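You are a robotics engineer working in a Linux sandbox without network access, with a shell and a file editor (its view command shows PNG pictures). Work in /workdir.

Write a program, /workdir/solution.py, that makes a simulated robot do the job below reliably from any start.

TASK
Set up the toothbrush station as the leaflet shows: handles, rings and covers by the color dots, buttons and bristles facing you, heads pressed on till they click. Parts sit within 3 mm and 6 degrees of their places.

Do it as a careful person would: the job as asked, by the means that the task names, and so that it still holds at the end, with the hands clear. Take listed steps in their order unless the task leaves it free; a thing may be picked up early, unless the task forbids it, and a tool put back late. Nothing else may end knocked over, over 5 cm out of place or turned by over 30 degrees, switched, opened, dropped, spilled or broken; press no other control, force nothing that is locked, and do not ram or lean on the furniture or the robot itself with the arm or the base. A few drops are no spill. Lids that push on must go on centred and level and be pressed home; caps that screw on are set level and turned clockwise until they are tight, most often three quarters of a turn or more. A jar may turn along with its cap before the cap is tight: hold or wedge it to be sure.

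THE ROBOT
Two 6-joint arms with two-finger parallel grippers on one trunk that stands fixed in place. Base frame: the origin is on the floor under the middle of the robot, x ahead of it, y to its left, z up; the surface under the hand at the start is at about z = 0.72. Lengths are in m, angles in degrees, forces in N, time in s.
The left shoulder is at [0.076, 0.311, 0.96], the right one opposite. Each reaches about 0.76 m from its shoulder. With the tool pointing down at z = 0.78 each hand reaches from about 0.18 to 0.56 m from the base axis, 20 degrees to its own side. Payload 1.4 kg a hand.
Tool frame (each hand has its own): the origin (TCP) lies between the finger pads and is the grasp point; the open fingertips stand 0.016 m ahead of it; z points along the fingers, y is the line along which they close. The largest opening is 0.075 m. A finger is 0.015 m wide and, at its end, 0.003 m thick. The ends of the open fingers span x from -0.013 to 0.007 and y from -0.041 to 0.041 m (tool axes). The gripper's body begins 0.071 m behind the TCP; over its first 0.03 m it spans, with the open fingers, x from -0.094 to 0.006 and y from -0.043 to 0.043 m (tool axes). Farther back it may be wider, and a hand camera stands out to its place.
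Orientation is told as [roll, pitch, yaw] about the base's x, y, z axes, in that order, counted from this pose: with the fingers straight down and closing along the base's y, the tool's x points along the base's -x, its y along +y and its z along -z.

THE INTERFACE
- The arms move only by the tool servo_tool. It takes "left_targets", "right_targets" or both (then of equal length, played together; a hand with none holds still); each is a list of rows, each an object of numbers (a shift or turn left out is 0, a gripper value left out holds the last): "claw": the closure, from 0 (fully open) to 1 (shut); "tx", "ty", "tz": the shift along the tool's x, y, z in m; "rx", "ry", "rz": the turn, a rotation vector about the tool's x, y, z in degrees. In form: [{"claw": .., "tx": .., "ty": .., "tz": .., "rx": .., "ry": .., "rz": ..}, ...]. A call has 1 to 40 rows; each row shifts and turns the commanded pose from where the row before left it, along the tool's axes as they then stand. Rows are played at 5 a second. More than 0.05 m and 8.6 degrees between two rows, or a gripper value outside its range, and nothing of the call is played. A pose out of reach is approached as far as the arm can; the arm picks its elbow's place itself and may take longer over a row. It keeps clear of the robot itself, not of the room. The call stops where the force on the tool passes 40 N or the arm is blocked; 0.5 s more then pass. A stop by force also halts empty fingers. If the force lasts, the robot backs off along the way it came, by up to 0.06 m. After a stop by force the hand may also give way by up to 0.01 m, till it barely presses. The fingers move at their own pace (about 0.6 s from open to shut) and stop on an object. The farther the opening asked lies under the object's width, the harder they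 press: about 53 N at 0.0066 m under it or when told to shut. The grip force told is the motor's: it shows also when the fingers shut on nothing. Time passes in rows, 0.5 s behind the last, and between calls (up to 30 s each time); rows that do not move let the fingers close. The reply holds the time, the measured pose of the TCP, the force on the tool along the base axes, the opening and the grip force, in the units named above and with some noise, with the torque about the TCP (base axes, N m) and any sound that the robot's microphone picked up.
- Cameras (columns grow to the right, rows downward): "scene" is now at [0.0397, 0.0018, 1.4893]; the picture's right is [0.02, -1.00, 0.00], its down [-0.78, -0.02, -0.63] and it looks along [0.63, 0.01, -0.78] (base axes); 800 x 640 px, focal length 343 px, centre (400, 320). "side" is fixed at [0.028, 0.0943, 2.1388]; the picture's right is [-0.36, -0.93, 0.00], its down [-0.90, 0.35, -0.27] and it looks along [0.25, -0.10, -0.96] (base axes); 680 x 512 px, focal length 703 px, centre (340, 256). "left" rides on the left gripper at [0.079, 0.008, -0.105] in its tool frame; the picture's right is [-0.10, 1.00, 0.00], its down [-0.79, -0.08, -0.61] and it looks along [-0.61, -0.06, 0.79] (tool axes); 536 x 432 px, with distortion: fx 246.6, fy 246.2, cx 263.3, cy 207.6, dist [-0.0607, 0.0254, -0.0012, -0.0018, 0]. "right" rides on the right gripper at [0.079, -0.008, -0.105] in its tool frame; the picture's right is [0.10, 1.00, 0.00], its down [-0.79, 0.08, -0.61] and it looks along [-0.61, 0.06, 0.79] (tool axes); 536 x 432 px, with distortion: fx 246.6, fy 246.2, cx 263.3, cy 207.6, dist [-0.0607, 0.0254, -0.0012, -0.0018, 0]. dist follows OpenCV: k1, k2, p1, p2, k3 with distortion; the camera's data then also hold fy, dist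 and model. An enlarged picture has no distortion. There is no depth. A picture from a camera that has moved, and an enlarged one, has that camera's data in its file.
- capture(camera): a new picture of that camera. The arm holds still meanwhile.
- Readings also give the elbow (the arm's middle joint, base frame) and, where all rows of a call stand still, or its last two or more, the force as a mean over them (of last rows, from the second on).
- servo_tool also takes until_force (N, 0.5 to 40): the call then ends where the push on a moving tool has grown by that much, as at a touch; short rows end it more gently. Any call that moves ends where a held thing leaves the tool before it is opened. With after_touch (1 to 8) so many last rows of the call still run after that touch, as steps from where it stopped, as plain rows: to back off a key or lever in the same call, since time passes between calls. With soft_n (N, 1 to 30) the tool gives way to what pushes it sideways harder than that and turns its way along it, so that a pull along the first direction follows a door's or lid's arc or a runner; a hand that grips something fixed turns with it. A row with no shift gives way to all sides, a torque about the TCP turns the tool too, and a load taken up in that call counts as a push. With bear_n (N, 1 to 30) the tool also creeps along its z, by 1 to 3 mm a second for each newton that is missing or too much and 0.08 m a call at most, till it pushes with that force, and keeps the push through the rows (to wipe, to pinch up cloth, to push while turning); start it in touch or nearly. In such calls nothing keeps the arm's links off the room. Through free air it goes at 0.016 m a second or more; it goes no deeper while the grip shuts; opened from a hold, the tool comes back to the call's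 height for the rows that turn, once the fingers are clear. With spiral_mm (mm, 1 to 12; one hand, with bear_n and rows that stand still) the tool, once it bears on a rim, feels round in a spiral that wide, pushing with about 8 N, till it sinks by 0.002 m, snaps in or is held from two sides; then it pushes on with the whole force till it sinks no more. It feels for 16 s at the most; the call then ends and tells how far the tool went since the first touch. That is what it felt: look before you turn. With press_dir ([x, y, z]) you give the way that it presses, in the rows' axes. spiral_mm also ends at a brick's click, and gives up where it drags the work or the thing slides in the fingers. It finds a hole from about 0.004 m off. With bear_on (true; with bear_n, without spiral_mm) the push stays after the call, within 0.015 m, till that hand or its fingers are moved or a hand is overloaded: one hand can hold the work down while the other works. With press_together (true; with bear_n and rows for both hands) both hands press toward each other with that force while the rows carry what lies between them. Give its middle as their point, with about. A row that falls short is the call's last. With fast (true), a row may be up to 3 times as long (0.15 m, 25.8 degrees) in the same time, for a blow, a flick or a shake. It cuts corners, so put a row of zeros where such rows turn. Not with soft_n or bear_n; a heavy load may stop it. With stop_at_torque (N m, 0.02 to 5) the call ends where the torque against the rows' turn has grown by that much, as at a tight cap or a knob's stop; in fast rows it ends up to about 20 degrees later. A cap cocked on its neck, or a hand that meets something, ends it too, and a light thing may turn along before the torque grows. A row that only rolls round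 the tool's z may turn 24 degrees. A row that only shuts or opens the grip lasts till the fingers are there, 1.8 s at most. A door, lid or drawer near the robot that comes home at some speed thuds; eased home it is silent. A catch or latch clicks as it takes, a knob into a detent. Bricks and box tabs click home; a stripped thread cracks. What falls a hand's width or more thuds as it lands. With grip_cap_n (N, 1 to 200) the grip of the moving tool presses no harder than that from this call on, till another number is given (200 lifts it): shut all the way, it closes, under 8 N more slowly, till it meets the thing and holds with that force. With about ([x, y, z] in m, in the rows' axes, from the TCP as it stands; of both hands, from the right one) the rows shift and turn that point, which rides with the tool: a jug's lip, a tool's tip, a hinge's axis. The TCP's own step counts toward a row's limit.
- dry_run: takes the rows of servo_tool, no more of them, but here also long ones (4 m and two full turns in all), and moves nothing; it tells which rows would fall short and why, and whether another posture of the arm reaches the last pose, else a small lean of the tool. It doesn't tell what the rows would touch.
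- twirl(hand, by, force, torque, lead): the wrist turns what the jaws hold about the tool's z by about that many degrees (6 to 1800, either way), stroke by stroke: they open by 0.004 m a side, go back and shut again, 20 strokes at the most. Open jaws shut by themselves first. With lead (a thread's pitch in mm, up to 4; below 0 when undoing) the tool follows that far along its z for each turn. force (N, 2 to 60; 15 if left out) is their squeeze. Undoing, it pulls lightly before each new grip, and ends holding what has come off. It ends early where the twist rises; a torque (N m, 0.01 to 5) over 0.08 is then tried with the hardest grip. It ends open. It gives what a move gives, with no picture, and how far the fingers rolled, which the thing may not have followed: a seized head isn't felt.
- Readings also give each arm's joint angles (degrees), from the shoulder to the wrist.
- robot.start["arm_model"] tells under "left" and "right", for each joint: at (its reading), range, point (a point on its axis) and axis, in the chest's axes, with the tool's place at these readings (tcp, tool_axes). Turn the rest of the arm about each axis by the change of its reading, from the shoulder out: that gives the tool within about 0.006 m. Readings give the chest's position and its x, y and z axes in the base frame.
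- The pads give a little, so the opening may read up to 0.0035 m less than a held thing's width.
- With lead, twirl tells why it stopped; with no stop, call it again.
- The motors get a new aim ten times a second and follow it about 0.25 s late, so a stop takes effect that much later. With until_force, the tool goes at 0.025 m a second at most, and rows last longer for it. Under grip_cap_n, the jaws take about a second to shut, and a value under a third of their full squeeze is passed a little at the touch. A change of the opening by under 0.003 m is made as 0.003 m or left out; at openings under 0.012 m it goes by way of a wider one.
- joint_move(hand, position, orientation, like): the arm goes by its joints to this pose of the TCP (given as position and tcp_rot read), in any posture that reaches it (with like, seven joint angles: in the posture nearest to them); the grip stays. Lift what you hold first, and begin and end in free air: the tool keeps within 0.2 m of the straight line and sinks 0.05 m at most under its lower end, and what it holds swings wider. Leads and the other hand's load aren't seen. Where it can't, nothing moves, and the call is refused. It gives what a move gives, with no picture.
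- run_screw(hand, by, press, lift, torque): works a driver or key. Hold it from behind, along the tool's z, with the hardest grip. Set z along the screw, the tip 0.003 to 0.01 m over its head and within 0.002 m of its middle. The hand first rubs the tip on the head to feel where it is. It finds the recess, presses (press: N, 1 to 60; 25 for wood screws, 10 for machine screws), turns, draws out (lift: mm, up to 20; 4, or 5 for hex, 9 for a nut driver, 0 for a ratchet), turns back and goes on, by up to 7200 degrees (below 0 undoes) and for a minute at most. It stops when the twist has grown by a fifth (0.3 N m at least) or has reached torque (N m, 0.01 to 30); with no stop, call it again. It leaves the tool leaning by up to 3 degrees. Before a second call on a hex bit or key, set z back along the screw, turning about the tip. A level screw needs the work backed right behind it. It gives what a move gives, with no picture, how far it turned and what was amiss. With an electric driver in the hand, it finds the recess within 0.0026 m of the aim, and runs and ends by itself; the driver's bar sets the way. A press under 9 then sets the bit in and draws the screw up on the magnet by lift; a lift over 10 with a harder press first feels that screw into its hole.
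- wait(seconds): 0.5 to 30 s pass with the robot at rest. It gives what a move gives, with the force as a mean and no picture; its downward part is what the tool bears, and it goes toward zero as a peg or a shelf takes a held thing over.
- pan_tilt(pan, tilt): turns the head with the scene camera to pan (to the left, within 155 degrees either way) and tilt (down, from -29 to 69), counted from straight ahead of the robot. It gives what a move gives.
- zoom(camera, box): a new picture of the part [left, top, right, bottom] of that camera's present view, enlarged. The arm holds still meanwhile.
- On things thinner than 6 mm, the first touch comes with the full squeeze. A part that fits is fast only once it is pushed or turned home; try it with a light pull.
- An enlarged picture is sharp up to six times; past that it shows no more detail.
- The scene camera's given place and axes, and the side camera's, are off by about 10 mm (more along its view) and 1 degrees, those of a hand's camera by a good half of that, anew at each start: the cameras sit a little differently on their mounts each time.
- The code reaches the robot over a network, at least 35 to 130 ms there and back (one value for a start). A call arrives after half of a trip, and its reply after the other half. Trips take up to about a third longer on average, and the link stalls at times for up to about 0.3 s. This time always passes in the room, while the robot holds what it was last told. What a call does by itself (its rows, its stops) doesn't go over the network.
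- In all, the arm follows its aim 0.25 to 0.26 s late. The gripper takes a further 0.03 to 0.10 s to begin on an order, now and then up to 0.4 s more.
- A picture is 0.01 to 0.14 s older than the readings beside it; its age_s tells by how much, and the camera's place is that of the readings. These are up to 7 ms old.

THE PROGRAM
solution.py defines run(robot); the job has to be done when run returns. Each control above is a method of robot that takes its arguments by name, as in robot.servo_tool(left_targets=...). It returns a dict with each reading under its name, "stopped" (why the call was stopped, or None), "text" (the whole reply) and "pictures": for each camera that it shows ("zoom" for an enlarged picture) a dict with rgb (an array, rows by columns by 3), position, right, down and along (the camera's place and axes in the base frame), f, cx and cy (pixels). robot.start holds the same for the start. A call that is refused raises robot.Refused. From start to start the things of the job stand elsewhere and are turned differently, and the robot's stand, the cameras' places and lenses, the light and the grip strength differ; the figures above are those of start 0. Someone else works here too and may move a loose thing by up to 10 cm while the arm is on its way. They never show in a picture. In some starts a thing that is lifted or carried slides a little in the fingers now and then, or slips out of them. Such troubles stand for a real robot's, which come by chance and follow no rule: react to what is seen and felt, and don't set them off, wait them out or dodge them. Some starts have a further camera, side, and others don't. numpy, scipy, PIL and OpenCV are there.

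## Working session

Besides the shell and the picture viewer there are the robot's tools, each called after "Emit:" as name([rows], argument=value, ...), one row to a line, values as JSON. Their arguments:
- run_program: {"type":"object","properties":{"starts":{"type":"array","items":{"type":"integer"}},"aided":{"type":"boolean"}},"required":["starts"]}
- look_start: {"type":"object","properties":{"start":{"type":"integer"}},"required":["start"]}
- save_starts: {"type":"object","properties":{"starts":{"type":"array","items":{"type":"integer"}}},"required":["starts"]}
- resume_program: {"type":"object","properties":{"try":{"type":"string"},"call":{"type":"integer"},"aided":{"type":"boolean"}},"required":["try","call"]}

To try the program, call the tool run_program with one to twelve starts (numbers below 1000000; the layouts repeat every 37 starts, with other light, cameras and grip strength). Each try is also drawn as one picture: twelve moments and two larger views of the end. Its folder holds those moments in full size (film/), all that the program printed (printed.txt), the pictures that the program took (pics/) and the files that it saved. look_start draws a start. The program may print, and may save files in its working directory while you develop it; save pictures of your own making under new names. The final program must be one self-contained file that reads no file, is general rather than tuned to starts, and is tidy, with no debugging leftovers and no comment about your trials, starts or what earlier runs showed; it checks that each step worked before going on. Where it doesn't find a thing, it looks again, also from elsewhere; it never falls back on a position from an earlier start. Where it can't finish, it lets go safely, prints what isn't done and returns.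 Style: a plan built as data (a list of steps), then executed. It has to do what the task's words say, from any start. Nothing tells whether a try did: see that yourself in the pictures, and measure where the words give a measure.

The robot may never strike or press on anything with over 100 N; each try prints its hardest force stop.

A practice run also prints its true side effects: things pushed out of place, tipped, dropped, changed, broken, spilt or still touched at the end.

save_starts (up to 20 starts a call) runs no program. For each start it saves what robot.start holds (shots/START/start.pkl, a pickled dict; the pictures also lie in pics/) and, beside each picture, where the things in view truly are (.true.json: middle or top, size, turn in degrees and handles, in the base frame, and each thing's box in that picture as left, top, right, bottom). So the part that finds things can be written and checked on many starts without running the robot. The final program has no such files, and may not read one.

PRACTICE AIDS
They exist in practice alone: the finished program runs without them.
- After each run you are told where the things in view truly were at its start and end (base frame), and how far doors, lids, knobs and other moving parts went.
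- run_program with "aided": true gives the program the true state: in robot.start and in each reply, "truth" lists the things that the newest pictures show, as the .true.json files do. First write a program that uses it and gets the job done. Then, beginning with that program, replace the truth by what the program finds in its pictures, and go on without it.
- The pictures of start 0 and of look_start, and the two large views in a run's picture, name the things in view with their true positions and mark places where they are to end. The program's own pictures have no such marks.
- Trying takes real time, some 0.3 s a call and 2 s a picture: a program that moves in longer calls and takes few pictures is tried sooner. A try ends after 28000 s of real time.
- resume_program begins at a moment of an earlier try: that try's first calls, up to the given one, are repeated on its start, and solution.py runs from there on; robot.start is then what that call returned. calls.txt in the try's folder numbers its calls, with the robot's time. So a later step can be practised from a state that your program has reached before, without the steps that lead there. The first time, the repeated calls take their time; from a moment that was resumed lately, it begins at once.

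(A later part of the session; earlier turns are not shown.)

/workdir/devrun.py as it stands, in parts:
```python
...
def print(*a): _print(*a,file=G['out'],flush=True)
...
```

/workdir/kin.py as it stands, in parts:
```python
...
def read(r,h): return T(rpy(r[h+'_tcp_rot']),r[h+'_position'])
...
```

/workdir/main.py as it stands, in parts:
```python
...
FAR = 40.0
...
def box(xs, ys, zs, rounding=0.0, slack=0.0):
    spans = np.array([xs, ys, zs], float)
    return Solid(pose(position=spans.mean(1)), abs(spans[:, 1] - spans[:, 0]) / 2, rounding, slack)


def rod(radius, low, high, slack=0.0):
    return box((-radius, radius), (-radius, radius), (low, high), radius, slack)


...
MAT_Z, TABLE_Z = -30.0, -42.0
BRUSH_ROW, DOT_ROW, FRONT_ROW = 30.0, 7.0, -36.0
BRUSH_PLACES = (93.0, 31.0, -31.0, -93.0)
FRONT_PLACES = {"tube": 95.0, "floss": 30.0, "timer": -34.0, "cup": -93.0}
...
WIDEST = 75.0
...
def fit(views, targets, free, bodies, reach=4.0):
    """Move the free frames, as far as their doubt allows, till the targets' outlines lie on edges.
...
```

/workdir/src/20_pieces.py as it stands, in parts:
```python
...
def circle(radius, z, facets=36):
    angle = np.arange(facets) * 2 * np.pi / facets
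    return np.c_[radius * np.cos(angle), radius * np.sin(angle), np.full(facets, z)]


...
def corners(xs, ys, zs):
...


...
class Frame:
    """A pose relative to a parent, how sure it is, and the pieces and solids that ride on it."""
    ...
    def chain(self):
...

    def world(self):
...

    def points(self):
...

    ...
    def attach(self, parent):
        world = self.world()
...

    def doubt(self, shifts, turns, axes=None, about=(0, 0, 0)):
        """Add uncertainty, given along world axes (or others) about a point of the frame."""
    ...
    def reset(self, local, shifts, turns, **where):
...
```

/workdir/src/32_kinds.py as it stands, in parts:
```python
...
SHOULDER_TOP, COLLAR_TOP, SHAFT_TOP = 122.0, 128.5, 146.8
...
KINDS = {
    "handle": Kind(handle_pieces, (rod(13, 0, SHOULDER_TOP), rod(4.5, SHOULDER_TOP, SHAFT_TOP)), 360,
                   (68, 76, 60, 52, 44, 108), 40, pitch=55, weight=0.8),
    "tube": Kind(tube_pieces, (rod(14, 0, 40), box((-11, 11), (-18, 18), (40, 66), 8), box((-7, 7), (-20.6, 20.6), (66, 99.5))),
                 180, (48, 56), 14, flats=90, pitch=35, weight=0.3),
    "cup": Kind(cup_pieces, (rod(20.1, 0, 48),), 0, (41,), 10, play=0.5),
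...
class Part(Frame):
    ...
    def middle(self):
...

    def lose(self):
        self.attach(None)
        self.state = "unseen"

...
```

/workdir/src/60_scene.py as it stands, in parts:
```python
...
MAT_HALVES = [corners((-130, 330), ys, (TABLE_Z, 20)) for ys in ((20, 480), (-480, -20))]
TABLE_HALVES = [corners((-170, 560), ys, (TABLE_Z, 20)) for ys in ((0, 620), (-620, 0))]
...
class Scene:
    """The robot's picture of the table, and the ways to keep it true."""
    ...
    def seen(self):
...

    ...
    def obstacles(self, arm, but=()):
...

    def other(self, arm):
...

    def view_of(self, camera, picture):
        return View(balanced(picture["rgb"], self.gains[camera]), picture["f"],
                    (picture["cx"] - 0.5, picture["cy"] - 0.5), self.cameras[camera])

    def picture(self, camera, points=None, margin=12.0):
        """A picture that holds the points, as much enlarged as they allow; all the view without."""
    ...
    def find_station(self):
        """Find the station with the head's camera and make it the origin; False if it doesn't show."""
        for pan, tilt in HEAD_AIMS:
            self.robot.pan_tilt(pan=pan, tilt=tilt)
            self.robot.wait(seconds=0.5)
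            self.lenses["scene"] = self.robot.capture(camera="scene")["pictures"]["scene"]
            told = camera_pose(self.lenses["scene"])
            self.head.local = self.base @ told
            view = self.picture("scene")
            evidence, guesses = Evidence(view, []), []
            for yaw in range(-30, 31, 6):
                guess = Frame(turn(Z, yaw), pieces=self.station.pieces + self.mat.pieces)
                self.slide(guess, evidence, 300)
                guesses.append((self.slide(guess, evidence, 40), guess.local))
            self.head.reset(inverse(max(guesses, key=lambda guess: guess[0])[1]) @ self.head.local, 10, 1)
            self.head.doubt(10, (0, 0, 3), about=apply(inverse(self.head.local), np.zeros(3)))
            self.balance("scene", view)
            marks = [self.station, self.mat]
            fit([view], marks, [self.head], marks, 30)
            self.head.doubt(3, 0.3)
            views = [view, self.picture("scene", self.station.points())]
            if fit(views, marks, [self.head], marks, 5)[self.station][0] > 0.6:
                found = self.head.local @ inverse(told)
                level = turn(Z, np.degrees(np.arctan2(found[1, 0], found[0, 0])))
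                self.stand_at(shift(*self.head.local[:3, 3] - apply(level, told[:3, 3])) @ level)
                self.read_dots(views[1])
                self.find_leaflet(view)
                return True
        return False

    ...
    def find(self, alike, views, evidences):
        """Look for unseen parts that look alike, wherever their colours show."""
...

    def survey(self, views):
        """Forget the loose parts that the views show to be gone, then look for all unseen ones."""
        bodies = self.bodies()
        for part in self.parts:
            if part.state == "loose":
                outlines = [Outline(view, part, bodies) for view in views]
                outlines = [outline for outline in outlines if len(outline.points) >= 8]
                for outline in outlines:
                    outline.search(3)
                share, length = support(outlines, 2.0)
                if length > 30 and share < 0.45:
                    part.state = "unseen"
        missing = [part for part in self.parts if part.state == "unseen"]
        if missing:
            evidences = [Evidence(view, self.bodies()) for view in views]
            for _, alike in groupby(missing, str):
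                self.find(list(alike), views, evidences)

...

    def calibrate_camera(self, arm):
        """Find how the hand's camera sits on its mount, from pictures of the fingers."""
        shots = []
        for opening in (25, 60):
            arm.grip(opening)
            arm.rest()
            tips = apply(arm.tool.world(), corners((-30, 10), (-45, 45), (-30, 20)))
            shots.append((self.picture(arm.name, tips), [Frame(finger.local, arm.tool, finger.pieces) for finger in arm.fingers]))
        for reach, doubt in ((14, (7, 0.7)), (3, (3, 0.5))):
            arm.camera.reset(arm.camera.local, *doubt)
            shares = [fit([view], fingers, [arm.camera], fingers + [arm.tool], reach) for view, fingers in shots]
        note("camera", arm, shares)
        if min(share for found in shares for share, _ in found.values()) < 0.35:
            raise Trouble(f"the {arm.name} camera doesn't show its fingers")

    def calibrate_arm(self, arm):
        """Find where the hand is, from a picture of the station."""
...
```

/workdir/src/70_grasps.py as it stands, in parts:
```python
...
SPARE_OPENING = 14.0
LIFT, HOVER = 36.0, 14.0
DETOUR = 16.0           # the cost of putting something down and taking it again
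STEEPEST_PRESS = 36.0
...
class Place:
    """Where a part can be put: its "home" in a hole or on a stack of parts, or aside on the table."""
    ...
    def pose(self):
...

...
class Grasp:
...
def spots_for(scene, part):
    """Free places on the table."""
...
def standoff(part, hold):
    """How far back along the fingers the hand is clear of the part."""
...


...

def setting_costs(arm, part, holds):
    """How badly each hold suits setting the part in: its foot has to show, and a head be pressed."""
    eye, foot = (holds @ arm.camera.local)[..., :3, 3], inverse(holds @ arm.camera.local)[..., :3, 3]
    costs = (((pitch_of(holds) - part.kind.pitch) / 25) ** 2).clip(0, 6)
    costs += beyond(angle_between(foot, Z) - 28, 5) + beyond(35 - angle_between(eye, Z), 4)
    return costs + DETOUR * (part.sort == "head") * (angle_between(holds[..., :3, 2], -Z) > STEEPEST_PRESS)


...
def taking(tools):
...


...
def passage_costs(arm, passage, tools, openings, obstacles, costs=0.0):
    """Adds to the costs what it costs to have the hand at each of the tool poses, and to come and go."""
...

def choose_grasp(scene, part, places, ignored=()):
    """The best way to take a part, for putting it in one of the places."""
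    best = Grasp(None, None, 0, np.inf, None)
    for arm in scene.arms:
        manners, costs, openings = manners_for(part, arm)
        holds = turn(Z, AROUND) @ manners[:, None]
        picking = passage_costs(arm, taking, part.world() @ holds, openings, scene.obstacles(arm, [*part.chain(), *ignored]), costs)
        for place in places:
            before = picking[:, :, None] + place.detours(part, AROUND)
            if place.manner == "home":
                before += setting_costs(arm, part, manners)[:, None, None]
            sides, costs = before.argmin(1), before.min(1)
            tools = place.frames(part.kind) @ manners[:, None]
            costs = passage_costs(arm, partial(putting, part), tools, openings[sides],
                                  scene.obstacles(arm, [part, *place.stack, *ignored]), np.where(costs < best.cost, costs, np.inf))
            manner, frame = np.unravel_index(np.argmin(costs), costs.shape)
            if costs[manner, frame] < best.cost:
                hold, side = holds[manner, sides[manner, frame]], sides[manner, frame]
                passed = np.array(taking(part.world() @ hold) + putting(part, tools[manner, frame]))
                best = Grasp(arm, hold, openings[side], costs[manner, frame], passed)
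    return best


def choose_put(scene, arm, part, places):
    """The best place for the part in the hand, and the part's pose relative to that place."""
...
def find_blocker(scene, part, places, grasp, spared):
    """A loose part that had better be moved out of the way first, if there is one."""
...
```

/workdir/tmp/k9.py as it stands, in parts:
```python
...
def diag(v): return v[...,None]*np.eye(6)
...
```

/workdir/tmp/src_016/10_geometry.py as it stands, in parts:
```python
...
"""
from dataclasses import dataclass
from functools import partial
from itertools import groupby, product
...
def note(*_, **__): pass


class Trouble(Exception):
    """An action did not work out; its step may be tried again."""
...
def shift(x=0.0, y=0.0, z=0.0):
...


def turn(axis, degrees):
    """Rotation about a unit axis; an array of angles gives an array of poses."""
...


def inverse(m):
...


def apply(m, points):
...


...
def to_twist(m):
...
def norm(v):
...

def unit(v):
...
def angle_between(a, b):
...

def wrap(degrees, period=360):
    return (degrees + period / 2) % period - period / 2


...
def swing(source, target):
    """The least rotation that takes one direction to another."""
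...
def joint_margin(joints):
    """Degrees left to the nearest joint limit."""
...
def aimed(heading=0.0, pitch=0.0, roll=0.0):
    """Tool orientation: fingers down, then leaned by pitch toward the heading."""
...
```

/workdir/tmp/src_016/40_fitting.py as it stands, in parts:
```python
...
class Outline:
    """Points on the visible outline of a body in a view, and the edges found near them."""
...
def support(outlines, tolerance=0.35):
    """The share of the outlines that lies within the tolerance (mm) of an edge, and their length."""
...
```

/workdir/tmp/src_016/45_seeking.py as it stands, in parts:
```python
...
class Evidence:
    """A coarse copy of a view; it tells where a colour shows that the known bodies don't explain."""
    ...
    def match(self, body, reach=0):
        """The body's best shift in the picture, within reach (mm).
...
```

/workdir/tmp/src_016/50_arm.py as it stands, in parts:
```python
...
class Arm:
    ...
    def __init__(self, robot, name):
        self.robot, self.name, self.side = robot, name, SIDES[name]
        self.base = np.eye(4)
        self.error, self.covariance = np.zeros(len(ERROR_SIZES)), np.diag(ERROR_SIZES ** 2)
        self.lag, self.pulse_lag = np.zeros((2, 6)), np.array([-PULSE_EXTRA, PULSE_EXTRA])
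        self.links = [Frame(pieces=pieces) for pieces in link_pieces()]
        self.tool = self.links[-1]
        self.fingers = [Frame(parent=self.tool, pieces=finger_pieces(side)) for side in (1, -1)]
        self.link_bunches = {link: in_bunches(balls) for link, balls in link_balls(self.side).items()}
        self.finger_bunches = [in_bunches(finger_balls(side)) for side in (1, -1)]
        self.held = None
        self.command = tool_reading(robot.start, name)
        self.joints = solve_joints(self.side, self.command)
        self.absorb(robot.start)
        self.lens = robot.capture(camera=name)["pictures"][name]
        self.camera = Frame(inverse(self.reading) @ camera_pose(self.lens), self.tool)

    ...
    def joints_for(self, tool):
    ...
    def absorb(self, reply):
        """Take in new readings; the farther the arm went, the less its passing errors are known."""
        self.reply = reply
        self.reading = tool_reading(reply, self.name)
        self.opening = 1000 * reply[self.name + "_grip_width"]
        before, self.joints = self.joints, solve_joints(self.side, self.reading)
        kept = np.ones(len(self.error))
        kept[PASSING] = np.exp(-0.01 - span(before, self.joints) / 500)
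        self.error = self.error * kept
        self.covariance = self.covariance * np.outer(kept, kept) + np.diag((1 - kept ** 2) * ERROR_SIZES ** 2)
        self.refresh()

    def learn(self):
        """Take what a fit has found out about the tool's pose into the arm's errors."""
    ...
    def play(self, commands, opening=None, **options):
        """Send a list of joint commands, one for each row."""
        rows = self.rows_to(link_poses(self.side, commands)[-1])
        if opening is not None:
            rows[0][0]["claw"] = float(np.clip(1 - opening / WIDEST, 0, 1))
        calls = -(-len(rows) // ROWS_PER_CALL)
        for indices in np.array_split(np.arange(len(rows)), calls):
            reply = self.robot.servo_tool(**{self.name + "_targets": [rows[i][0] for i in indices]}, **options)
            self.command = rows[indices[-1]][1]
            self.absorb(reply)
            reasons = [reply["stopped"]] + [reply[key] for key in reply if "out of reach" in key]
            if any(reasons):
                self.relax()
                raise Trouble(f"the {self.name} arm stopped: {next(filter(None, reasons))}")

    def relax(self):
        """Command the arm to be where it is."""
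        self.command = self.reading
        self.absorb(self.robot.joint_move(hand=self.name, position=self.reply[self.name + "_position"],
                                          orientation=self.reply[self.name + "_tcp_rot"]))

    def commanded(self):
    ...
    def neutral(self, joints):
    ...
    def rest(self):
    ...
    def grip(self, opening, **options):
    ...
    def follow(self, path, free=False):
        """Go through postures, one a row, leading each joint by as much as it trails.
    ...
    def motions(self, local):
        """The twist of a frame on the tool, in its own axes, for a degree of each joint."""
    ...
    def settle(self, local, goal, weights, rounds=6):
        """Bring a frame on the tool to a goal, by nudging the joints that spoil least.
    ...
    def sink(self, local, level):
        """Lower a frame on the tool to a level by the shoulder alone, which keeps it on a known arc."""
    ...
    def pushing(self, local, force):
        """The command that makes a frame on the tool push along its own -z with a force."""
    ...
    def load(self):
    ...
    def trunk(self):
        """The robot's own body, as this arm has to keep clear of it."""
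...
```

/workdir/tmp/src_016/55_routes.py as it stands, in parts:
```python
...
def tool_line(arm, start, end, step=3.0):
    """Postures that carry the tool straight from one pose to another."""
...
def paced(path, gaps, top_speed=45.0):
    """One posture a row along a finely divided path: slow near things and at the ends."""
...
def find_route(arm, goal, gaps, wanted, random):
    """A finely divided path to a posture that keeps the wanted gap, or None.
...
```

```bash
cd /workdir && python - <<'E'
import re
def sub(path,a,b,n=1):
    s=open(path).read(); assert s.count(a)>=1,(path,a); open(path,'w').write(s.replace(a,b) if n==0 else s.replace(a,b,n))
sub('src/10_geometry.py','from dataclasses import dataclass\n','from contextlib import suppress\nfrom dataclasses import dataclass\n')
sub('src/10_geometry.py','''def wrap(degrees''','''def heading_of(m):
    return np.degrees(np.arctan2(m[1, 0] - m[0, 1], m[0, 0] + m[1, 1]))


def wrap(degrees''')
# arm
sub('src/50_arm.py','''        self.held = None
''','''        self.held, self.way_back, self.sounds = None, None, []
''')
sub('src/50_arm.py','''        self.reply = reply
''','''        self.reply = reply
        self.sounds.append(reply.get("heard") or "")
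''')
sub('src/50_arm.py','''            reply = self.robot.servo_tool(**{self.name + "_targets": [rows[i][0] for i in indices]}, **options)
            self.command = rows[indices[-1]][1]
            self.absorb(reply)
            reasons = [reply["stopped"]] + [reply[key] for key in reply if "out of reach" in key]
''','''            try:
                reply = self.robot.servo_tool(**{self.name + "_targets": [rows[i][0] for i in indices]}, **options)
                self.command = rows[indices[-1]][1]
                self.absorb(reply)
                reasons = [reply["stopped"]] + [reply[key] for key in reply if "out of reach" in key]
            except self.robot.Refused as refusal:
                reasons = [f"refused, {refusal}"]
''')
sub('src/50_arm.py','''        self.absorb(self.robot.joint_move(hand=self.name, position=self.reply[self.name + "_position"],
                                          orientation=self.reply[self.name + "_tcp_rot"]))
''','''        with suppress(self.robot.Refused):
            self.absorb(self.robot.joint_move(hand=self.name, position=self.reply[self.name + "_position"],
                                              orientation=self.reply[self.name + "_tcp_rot"]))
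''')
# scene
s=open('src/60_scene.py').read()
a=s.index('    def survey(self, views):'); b=s.index('    def calibrate_camera')
s=s[:a]+'''    def is_gone(self, part, views):
        outlines = [Outline(view, part, self.bodies()) for view in views]
        outlines = [outline for outline in outlines if len(outline.points) >= 8]
        for outline in outlines:
            outline.search(3)
        share, length = support(outlines, 2.0)
        return length > 30 and share < 0.45

    def survey(self, views, forget=True):
        """Look for the unseen parts and for loose ones that the views show to be gone.

        Returns those that were gone and don't show elsewhere; unless forgotten, they stay as they were.
        """
        gone = {part: (part.parent, part.local, part.covariance) for part in self.parts
                if part.state == "loose" and self.is_gone(part, views)}
        for part in gone:
            part.lose()
        missing = [part for part in self.parts if part.state == "unseen"]
        if missing:
            evidences = [Evidence(view, self.bodies()) for view in views]
            for _, alike in groupby(missing, lambda part: (part.sort, part.sort == "head" or part.colour)):
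                self.find(list(alike), views, evidences)
        note("survey", self, views, gone, missing)
        lost = [part for part in gone if part.state == "unseen"]
        if not forget:
            for part in lost:
                part.parent, part.local, part.covariance = gone[part]
                part.state = "loose"
        return lost

    def overview(self, regions=MAT_HALVES, forget=True):
        return self.survey([self.picture("scene", region, 0) for region in regions], forget)

    def look(self, arm, parts, points, reach, overhead=False, marks=()):
        """Correct where the hand and the parts are by new pictures.

        Returns the share of the first part's outline that they bear out; 0 if they don't match.
        """
        views = [self.picture(camera, points) for camera in [arm.name] + ["scene"] * overhead]
        free, targets, bodies = [arm.tool, *parts], [self.station, *parts, *marks], self.bodies()
        before = [(frame.local, frame.covariance) for frame in free]
        note("looking", self, arm, views, parts, marks, reach)
        for widening in (1, 3):
            shares = fit(views, targets, free, bodies, reach * widening)
            note("look", views, targets, bodies, shares, free, before)
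            (share, length), (station_share, station_length) = shares[parts[0]], shares[self.station]
            if share > 0.3 and length > 15 and (station_share > 0.5 or station_length < 60):
                arm.learn()
                return share
            for frame, (local, covariance) in zip(free, before):
                frame.local, frame.covariance = local, covariance * 9
        for frame, (_, covariance) in zip(free, before):
            frame.covariance = covariance
        return 0.0

'''+s[b:]
s=s.replace('''level = turn(Z, np.degrees(np.arctan2(found[1, 0], found[0, 0])))''','''level = turn(Z, heading_of(found))''')
open('src/60_scene.py','w').write(s)
E
cat > src/80_job.py <<'E'
# ---------------------------------------------------------------- actions

# Poses of the left hand as x, y, z, heading and pitch; the right hand's are mirrored.
STATION_VIEWS = ((-60, 90, 190, -25, 10), (-50, 20, 135, 5, 30), (-20, 130, 150, -55, 20))
SEARCH_VIEWS = ((-40, 300, 190, 10, 10), (110, 330, 200, 0, 25), (60, 460, 190, 45, 15), (90, 170, 240, -50, 20))
SHUT = 4.0
PRESSES = (8, 14, 19, 24, 29, 34)


def viewpoint(arm, x, y, z, heading, pitch):
    return shift(x, y * arm.side, z) @ aimed(heading * arm.side, pitch)


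def within(*tolerances):
    """Weights for settling: the three shifts and the three turns may be off by so much."""
    return np.diag(1 / np.array(tolerances, float))


class Job:
    """The things that the arms can do to the parts.  Each raises Trouble if it doesn't work out."""

    def __init__(self, robot):
        self.scene = Scene(robot)
        self.random = np.random.default_rng(0)
        self.misses = 0

    # Moving.

    def travel(self, arm, tool, solids=None):
        """Go to a pose by a way that keeps clear of everything."""
        goal = arm.joints_for(tool)
        if joint_margin(goal) < 1:
            raise Trouble(f"the {arm.name} arm doesn't reach there")
        solids = solids or self.scene.obstacles(arm, [arm.held])
        gaps = partial(arm.gaps, solids=solids + self.scene.other(arm).solids(), load=arm.load())
        for wanted in (28, 18, 10):
            path = find_route(arm, goal, gaps, wanted, self.random)
            if path is not None:
                note("travel", arm, wanted, gaps(path).min())
                return arm.follow(paced(path, gaps(path)), free=True)
        raise Trouble(f"the {arm.name} arm finds no clear way")

    @staticmethod
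    def glide(arm, tool, speed=7.0):
        """Go to a pose in a straight line."""
        path = tool_line(arm, arm.tool.world(), tool)
        if joint_margin(path[1:]).min() < 0:
            raise Trouble(f"the {arm.name} arm can't go straight there")
        path[0] = arm.joints
        arm.follow(paced(path, np.full(len(path), FAR), speed))

    def withdraw(self, arm):
        """Take the hand out from among things, if that is where it is."""
        way_back, arm.way_back = arm.way_back, None
        if way_back is not None:
            self.glide(arm, way_back)

    def park(self, arm, solids=None):
        tool = self.scene.base @ viewpoint(arm, 256, 470, 1010, 10, 0)
        if norm((tool - arm.tool.world())[:3, 3]) > 40:
            self.travel(arm, tool, solids)

    def park_both(self):
        for arm in self.scene.arms:
            self.park(arm)

    # Finding.

    def prepare(self):
        """Find the station and the parts, and learn where the hands and their cameras truly are."""
        scene = self.scene
        unknown = [box((0, 900), (-700, 700), (0, 860)), box((490, 900), (-400, 400), (0, 1020))]
        for arm in scene.arms:
            arm.relax()
            self.park(arm, [solid.moved(scene.base) for solid in unknown] + arm.trunk())
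        if not scene.find_station():
            raise Trouble("the station doesn't show")
        scene.overview()
        if len(scene.seen()) < len(scene.parts):
            scene.overview(TABLE_HALVES)
        note("parts", scene)
        for arm in scene.arms:
            found = 0
            for view in STATION_VIEWS:
                self.travel(arm, viewpoint(arm, *view))
                if not found:
                    scene.calibrate_camera(arm)
                found += scene.calibrate_arm(arm)
            self.park(arm)
            if not found:
                raise Trouble(f"the {arm.name} camera doesn't show the station")

    def search(self, part):
        """Look for a part from the head, then with the hands' cameras from nearer by."""
        scene = self.scene
        self.park_both()
        for regions in (MAT_HALVES, TABLE_HALVES):
            scene.overview(regions)
            if part.state != "unseen":
                return
        for arm in scene.arms:
            for view in SEARCH_VIEWS:
                with suppress(Trouble):
                    self.travel(arm, viewpoint(arm, *view))
                    scene.survey([scene.picture(arm.name)], forget=False)
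                if part.state != "unseen":
                    return
            self.park(arm)
        raise Trouble(f"{part} doesn't show anywhere")

    # Taking.

    def approach(self, part, grasp):
        """Bring the open hand in front of a part, and make sure of the part and of the room around it."""
        scene, arm = self.scene, grasp.arm
        before = grasp.hold @ shift(z=-standoff(part, grasp.hold))
        self.park(scene.other(arm))
        arm.grip(grasp.opening)
        expected = part.world()
        self.travel(arm, expected @ before)
        scene.overview([MAT_HALVES[int(expected[1, 3] < 0)]], forget=False)
        part.doubt((3, 3, 0.5), 0.3)
        if scene.look(arm, [part], part.points(), 8) < 0.5:
            part.lose()
            scene.survey([scene.picture(arm.name, apply(expected, corners(*[(-110, 110)] * 3)))], forget=False)
        if part.state == "unseen":
            raise Trouble(f"{part} isn't where it was")
        if not part.kind.period or part.kind.period == 180:
            spin = heading_of(inverse(part.world()) @ expected)
            part.spin(spin - wrap(spin, part.kind.period) if part.kind.period else spin)
        moved = to_twist(inverse(expected @ grasp.hold) @ part.world() @ grasp.hold)
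        if norm(moved[:3]) > 12 or norm(moved[3:]) > 15:
            raise Trouble(f"{part} has moved")
        joints = arm.joints_for(np.array(taking(part.world() @ grasp.hold)))
        if arm.gaps(joints, scene.obstacles(arm, part.chain())).min() < 1.5:
            raise Trouble(f"there is no room to take {part} this way")
        arm.settle(np.eye(4), part.world() @ before, within(2.5, 2, 6, 3, 3, 3), 2)

    def pick(self, part, grasp):
        scene, arm = self.scene, grasp.arm
        self.approach(part, grasp)
        arm.way_back = arm.tool.world()
        self.glide(arm, part.world() @ grasp.hold)
        part.doubt((1, 1, 0.2), 0.2)
        if not scene.look(arm, [part], part.points(), 4):
            part.lose()
            raise Trouble(f"{part} isn't between the fingers")
        arm.settle(np.eye(4), part.world() @ grasp.hold, within(1.6, 1, 0.3 * part.kind.bites[0] - 0.1, 2.5, 2.5, 2.5))
        arm.grip(0, grip_cap_n=part.kind.squeeze)
        arm.rest()
        note("gripped", part, arm.opening, arm.reply[arm.name + "_finger_force"])
        if not part.touched and part.sort in ("ring", "head"):
            scene.pegs.append(Frame(shift(*part.local[:2, 3], MAT_Z), solids=[rod(5, 0, 18)]))
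        part.touched, self.misses = True, 0
        if arm.opening < SHUT:
            arm.grip(grasp.opening)
            part.lose()
            raise Trouble(f"the fingers shut on nothing instead of {part}")
        part.attach(arm.tool)
        part.state, arm.held = "held", part
        centre, axis = Z * grasp.hold[2, 3], part.local[:3, 2]
        centred = shift(*apply(part.local, centre) * (1, 0, 1)) @ swing(axis, axis * (1, 0, 1))
        part.reset(centred @ pose(part.local[:3, :3]) @ shift(*-centre), 0, 0)
        arm.way_back = shift(z=LIFT) @ arm.tool.world()
        self.withdraw(arm)
        self.watch(arm, part.points(), 1.5)

    def watch(self, arm, points, slip, place=None):
        """Look at the part in the hand, which may have slipped so far, and at the place it is over."""
        part, stack = arm.held, place.stack if place else ()
        across, along = arm.tool.world()[:3, 1], part.world()[:3, 2]
        axes = pose(np.c_[unit(np.cross(across, along)), across, along])
        turns = np.array([0.4, 2, 0.5 * bool(part.kind.period)]) * slip
        part.doubt(np.array([1, 0.3, 1]) * slip, turns, axes=axes, about=inverse(part.local)[:3, 3] * Z)
        for host in stack[:1]:
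            host.doubt(0.1, (0.2, 0.2, 0.3))
        if arm.opening < SHUT or not self.scene.look(arm, [part, *stack[:1]], points, 3 + 2 * slip, bool(place), stack[1:]):
            raise Trouble(f"{part} doesn't show in the hand")

    # Putting.

    def hover(self, arm, place, turned):
        """Carry the part in the hand to above a place."""
        part = arm.held
        lifted = shift(z=part.kind.gate + HOVER + (SHAFT_TOP - COLLAR_TOP) * (part.sort == "ring"))
        self.travel(arm, lifted @ place.pose() @ turned @ inverse(part.local))
        mouth = apply(place.pose(), circle(25, part.kind.gate - 10))
        self.watch(arm, np.vstack([part.points(), mouth]), 2, place if place.manner == "home" else None)
        arm.settle(part.local, lifted @ place.pose() @ turned, within(1.5, 1.5, 9, 2, 2, 2 if part.kind.period else 99), 3)

    def line_up(self, arm, place, turned, gap=4.5):
        """Bring the part to where a turn of the shoulder alone takes it into the mouth of its place."""
        part = arm.held
        for attempt in range(5):
            gate = place.pose() @ turned @ shift(z=part.kind.gate)
            arc = arm.motions(part.local)[:3, 1]
            skew = arc[:2] / arc[2]
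            weights = within(part.kind.play, part.kind.play, 3.5, 2, 2, 1.4 if part.kind.period else 99)
            weights[:2, 2] = -skew / part.kind.play
            nudges = arm.settle(part.local, gate @ shift(*skew * gap, gap), weights)
            if attempt and not nudges:
                return
            self.watch(arm, apply(gate, corners((-22, 22), (-22, 22), (-10, 28))), 0.2, place)

    def insert(self, arm, place, turned):
        """Set the part in the hand into its hole or onto its brush, and see how it sits."""
        part, kind = arm.held, arm.held.kind

        def over(height):
            return place.pose() @ turned @ shift(z=height)

        self.hover(arm, place, turned)
        arm.way_back, arm.sounds = arm.tool.world(), []
        for _ in range(4):
            self.glide(arm, over(kind.gate + 5) @ inverse(part.local), 5)
            self.line_up(arm, place, turned)
            note("lined up", part, to_twist(inverse(over(kind.gate)) @ part.world()))
            arm.sink(part.local, over(kind.gate - 3)[2, 3])
            self.watch(arm, apply(over(kind.gate), corners((-22, 22), (-22, 22), (-10, 40))), 0.8, place)
            note("lowered", part, to_twist(inverse(over(kind.gate)) @ part.world()))
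            if part.world()[2, 3] < over(kind.gate - 1.2)[2, 3]:
                break
        else:
            raise Trouble(f"{part} doesn't go in")
        with suppress(Trouble):
            if part.sort != "ring":
                self.glide(arm, shift(*(over(0) - part.world())[:3, 3]) @ arm.tool.world(), 4)
                note("seated", part, to_twist(inverse(over(0)) @ part.world()), arm.reply[arm.name + "_contact_force"])
            if part.sort == "head" and abs(heading_of(turned)) < 1 and can_press(inverse(part.local)):
                self.press(arm)
        self.let_go(arm)
        self.inspect(arm, part, place)

    @staticmethod
    def press(arm):
        """Push the part in the hand along its axis, harder and harder till it clicks."""
        for force in PRESSES:
            if any("snap" in sound for sound in arm.sounds):
                break
            arm.play(np.linspace(arm.commanded(), arm.pushing(arm.held.local, force), 5)[1:])
            note("press", force, arm.reply[arm.name + "_contact_force"], arm.held.world()[:3, 3], arm.sounds[-1])
        arm.play(np.linspace(arm.commanded(), arm.neutral(arm.joints), 5)[1:])

    def lay_down(self, arm, place, turned):
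        """Stand or lay the part in the hand on the table."""
        part, target = arm.held, place.pose() @ turned
        with suppress(Trouble):
            self.hover(arm, place, turned)
        self.travel(arm, shift(z=HOVER) @ target @ inverse(part.local))
        with suppress(Trouble):
            self.glide(arm, shift(z=5) @ target @ inverse(part.local), 5)
            arm.sink(part.local, target[2, 3] - 2)
        self.let_go(arm)
        part.reset(shift(*(part.local - target)[:2, 3]) @ target, (3, 3, 0.5), (0.7, 0.7, 3))
        if not self.scene.look(arm, [part], part.points(), 8):
            part.lose()

    def let_go(self, arm):
        part = arm.held
        arm.rest()
        arm.grip(min(WIDEST, arm.opening + SPARE_OPENING - 3))
        arm.way_back = arm.tool.world() @ shift(z=-standoff(part, inverse(part.local)))
        part.attach(None)
        part.state, arm.held = "loose", None
        arm.rest()
        self.withdraw(arm)

    def inspect(self, arm, part, place):
        """See whether a part that was just let go sits as it should, and if so, count it as placed."""
        kind, clicked = part.kind, any("snap" in sound for sound in arm.sounds)
        part.attach(place.host())
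        seated = place.local @ turn(Z, heading_of(inverse(place.local) @ part.local))
        part.reset(seated, (1, 1, 3), (1.5, 1.5, 2 * bool(kind.period)))
        shown = self.scene.look(arm, [part, *place.stack[:1]], part.points(), 5, True, place.stack[1:])
        off = inverse(place.local) @ part.local
        note("placed", part, to_twist(off))
        askew = abs(wrap(heading_of(off), kind.period)) if kind.period else 0
        sits = norm(off[:2, 3]) < 3 and abs(off[2, 3]) < 2.5 and angle_between(off[:3, 2], Z) < 5 and askew < 4
        if clicked if part.sort == "head" else shown and sits:
            part.state = "placed"
            part.reset(place.local @ turn(Z, heading_of(off)), 0.3, 0.7)
        elif not shown:
            part.lose()
            raise Trouble(f"{part} doesn't show in its place")

    # Whole moves.

    def take(self, part, home, waiting=()):
        """Pick up a part, for its home or else for a spot aside; or first, what is in its way."""
        scene, places = self.scene, [home] if home else []
        grasp = choose_grasp(scene, part, places)
        if grasp.cost > DETOUR:
            places += spots_for(scene, part)
            grasp = choose_grasp(scene, part, places)
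        blocker = find_blocker(scene, part, places, grasp, waiting) if len(waiting) < 2 else None
        note("grasp", part, grasp, blocker)
        if blocker:
            self.take(blocker, None, (*waiting, part))
        elif np.isfinite(grasp.cost):
            self.pick(part, grasp)
        else:
            raise Trouble(f"there is no way to take {part}")

    def put(self, arm, home=None):
        """Put the part in the hand in its home, or aside if it has none or doesn't get there."""
        part = arm.held
        places = spots_for(self.scene, part) + [home] * (home is not None and self.misses < 2)
        cost, place, turned = choose_put(self.scene, arm, part, places)
        note("put", part, cost, place.manner, place.pose()[:3, 3], heading_of(turned))
        if not np.isfinite(cost):
            raise Trouble(f"{part} can't be put anywhere as it is held")
        self.misses += 1
        (self.insert if place.manner == "home" else self.lay_down)(arm, place, turned)

    def advance(self, part, home):
        """One move toward having a part in its home, or aside if none is given; True if that part was moved."""
        scene = self.scene
        if not scene.holder():
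            if part.state == "unseen" or scene.overview():
                self.search(part)
            self.take(part, home)
        arm = scene.holder()
        wanted = arm.held is part
        self.put(arm, home if wanted else None)
        return wanted

    def recover(self):
        """After trouble: notice if a part has left the hand, and take the hands clear."""
        for arm in self.scene.arms:
            with suppress(Trouble):
                if arm.held:
                    arm.rest()
                if arm.held and arm.opening < SHUT:
                    arm.held.lose()
                    arm.held = None
                self.withdraw(arm)


E
cat > src/90_plan.py <<'E'
# ---------------------------------------------------------------- the plan

BRUSH_ORDER = ("handle", "ring", "head", "cover")
FRONT_ORDER = ("floss", "tube", "cup", "timer")
MOVES_PER_STEP = 9


@dataclass
class Step:
    """Bring a part to its home, or without one, set it aside."""

    part: Part
    home: Place = None


def make_plan(scene):
    """The leaflet's steps in order; ahead of them, setting aside what the brushes would hem in."""
    parts = {sort: [part for part in scene.parts if part.sort == sort] for sort in KINDS}
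    for head, colour in zip(sorted(parts["head"], key=lambda head: head.local[1, 3]), sorted(scene.dots, key=scene.dots.get)):
        head.colour = colour
    steps, stacks = [], dict.fromkeys(scene.dots, ())
    for sort in BRUSH_ORDER:
        for part in sorted(parts[sort], key=lambda part: -abs(part.local[1, 3])):
            stack = stacks[part.colour]
            at = (0, 0) if stack else (BRUSH_ROW, scene.dots[part.colour])
            steps.append(Step(part, Place(shift(*at, part.kind.seat), stack)))
            stacks[part.colour] = (*stack, part)
    front = [Step(part, Place(shift(FRONT_ROW, FRONT_PLACES[sort], part.kind.seat)))
             for sort in FRONT_ORDER for part in parts[sort]]
    hemmed_in = [Step(step.part) for step in front if would_be_hemmed_in(scene, step.part, step.home)]
    return hemmed_in + steps + front


def carry_out(job, step):
    part, home = step.part, step.home
    for _ in range(MOVES_PER_STEP):
        if part.state == "placed" or home and any(below.state != "placed" for below in home.stack):
            return
        try:
            if job.advance(part, home) and home is None:
                return
        except Trouble as trouble:
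            print(f"Working on {part}: {trouble}.")
            note("trouble", trouble)
            job.recover()


def clear_away(job):
    """Put down whatever is still held and take the hands clear."""
    for arm in job.scene.arms:
        for _ in range(3):
            try:
                if arm.held:
                    job.put(arm)
                job.park(arm)
            except Trouble:
                job.recover()


def run(robot):
    job = Job(robot)
    try:
        job.prepare()
    except Trouble as trouble:
        print(f"Nothing is done: {trouble}.")
        return
    plan = make_plan(job.scene)
    for step in plan:
        carry_out(job, step)
    clear_away(job)
    missing = [str(part) for part in job.scene.parts if part.state != "placed"]
    print("Not in place: " + ", ".join(missing) + "." if missing else "The station is set up.")
E
python - <<'E'
def sub(path,a,b):
    s=open(path).read(); assert s.count(a)==1,(path,a,s.count(a)); open(path,'w').write(s.replace(a,b))
sub('/workdir/src/60_scene.py','''    def view_of(''','''    def holder(self):
        return next((arm for arm in self.arms if arm.held), None)

    def view_of(''')
sub('/workdir/src/32_kinds.py','''    def lose(self):''','''    def spin(self, degrees):
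        """Turn the model about its axis; the doubt stays as it lies in the world."""
        both = np.kron(np.eye(2), turn(Z, degrees)[:3, :3])
        self.local, self.covariance = self.local @ turn(Z, degrees), both.T @ self.covariance @ both

    def lose(self):''')
sub('/workdir/src/70_grasps.py','''def setting_costs(''','''def can_press(holds):
    return angle_between(holds[..., :3, 2], -Z) < STEEPEST_PRESS


def setting_costs(''')
sub('/workdir/src/70_grasps.py','''(angle_between(holds[..., :3, 2], -Z) > STEEPEST_PRESS)''','''~can_press(holds)''')
sub('/workdir/src/70_grasps.py','''def choose_grasp(scene, part, places, ignored=()):
    """The best way to take a part, for putting it in one of the places."""
    best = Grasp(None, None, 0, np.inf, None)
    for arm in scene.arms:
''','''def choose_grasp(scene, part, places, ignored=(), added=()):
    """The best way to take a part for one of the places, as if some parts were gone or solids added."""
    best = Grasp(None, None, 0, np.inf, None)
    for arm in scene.arms if places else ():
''')
sub('/workdir/src/70_grasps.py','''        picking = passage_costs(arm, taking, part.world() @ holds, openings, scene.obstacles(arm, [*part.chain(), *ignored]), costs)
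''','''        obstacles = [*scene.obstacles(arm, [*part.chain(), *ignored]), *added]
        picking = passage_costs(arm, taking, part.world() @ holds, openings, obstacles, costs)
''')
s=open('/workdir/src/70_grasps.py').read()
s=s.rstrip()+'''


def would_be_hemmed_in(scene, part, home):
    """Whether a part would be much harder to take once the brushes stand."""
    if part.state != "loose" or abs(part.middle()[1]) > 200:
        return False
    top = KINDS["cover"].seat + KINDS["cover"].height - HOLE_DEPTH
    brushes = [rod(13, 0, top).moved(shift(BRUSH_ROW, y)) for y in BRUSH_PLACES]
    gone = [other for other in scene.parts if other.sort in ("handle", "ring", "head", "cover")]
    return choose_grasp(scene, part, [home], gone, brushes).cost > DETOUR


'''
open('/workdir/src/70_grasps.py','w').write(s)
E
python build.py && python -c "import main" && cat tmp/c9.py | head -30
```

```text
from d9 import *
import json,glob
class Stub:
    def __init__(s,L): s.start=L[0]['start']; s.L=L
    def capture(s,camera): return {'pictures':{camera:s.start['pictures'][camera]}}
MAKE=dict(handle=handle_pieces,ring=ring_pieces,cover=cover_pieces,tube=tube_pieces,case=floss_pieces,timer=timer_pieces,cup=cup_pieces)
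HH=dict(handle=73.4+2,ring=3,cover=15,tube=49,case=25,timer=35,cup=24)
def truth_parts(s,O):
    T={}
    for f in glob.glob(f'/workdir/shots/{s}/pics/*.true.json'):
        for t in json.load(open(f))['things']: T[t['name']]=t
    out=[]
    for n,t in T.items():
        k=n.split()[-1]; c=np.array(t['centre'])*1e3-O
        if k not in MAKE: continue
        if k=='handle': M=shift(-79,c[1],-21)@turn(Y,90)
        elif t['tilt']>5: continue
        else: M=shift(*c)@turn(Z,t['yaw']+(90 if k in('tube','case') else 0))@shift(z=-HH[k])
        f=Frame(M,pieces=MAKE[k](n.split()[0])); f.name=n; f.kind=k; out.append(f)
    for y in(233,181,-181,-233):
        f=Frame(shift(107,y,-34),pieces=head_pieces(0)); f.name='head'; f.kind='head'; out.append(f)
    return out
def scene_views(s,L):
    O=L[0]['O']; B=shift(*-O); st=Frame(pieces=station_pieces()); mat=Frame(pieces=[block('mat',(-101,197),(-398,398),(-30.1,-30))])
    E=[e for e in L if kind(e) in('scene','tile','leaf','st')]; cam=Frame(B@camera_pose(pic(E[0]))); cam.doubt(10,1)
    V=[mkview(pic(e),cam) for e in E]
    fit(V[:1],[st,mat],[cam],[st,mat],40); cam.doubt(2,.2); r=fit(V[1:],[st,mat],[cam],[st,mat],3)
    return V,st,mat,r
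if __name__=='__main__':
  out={}
```

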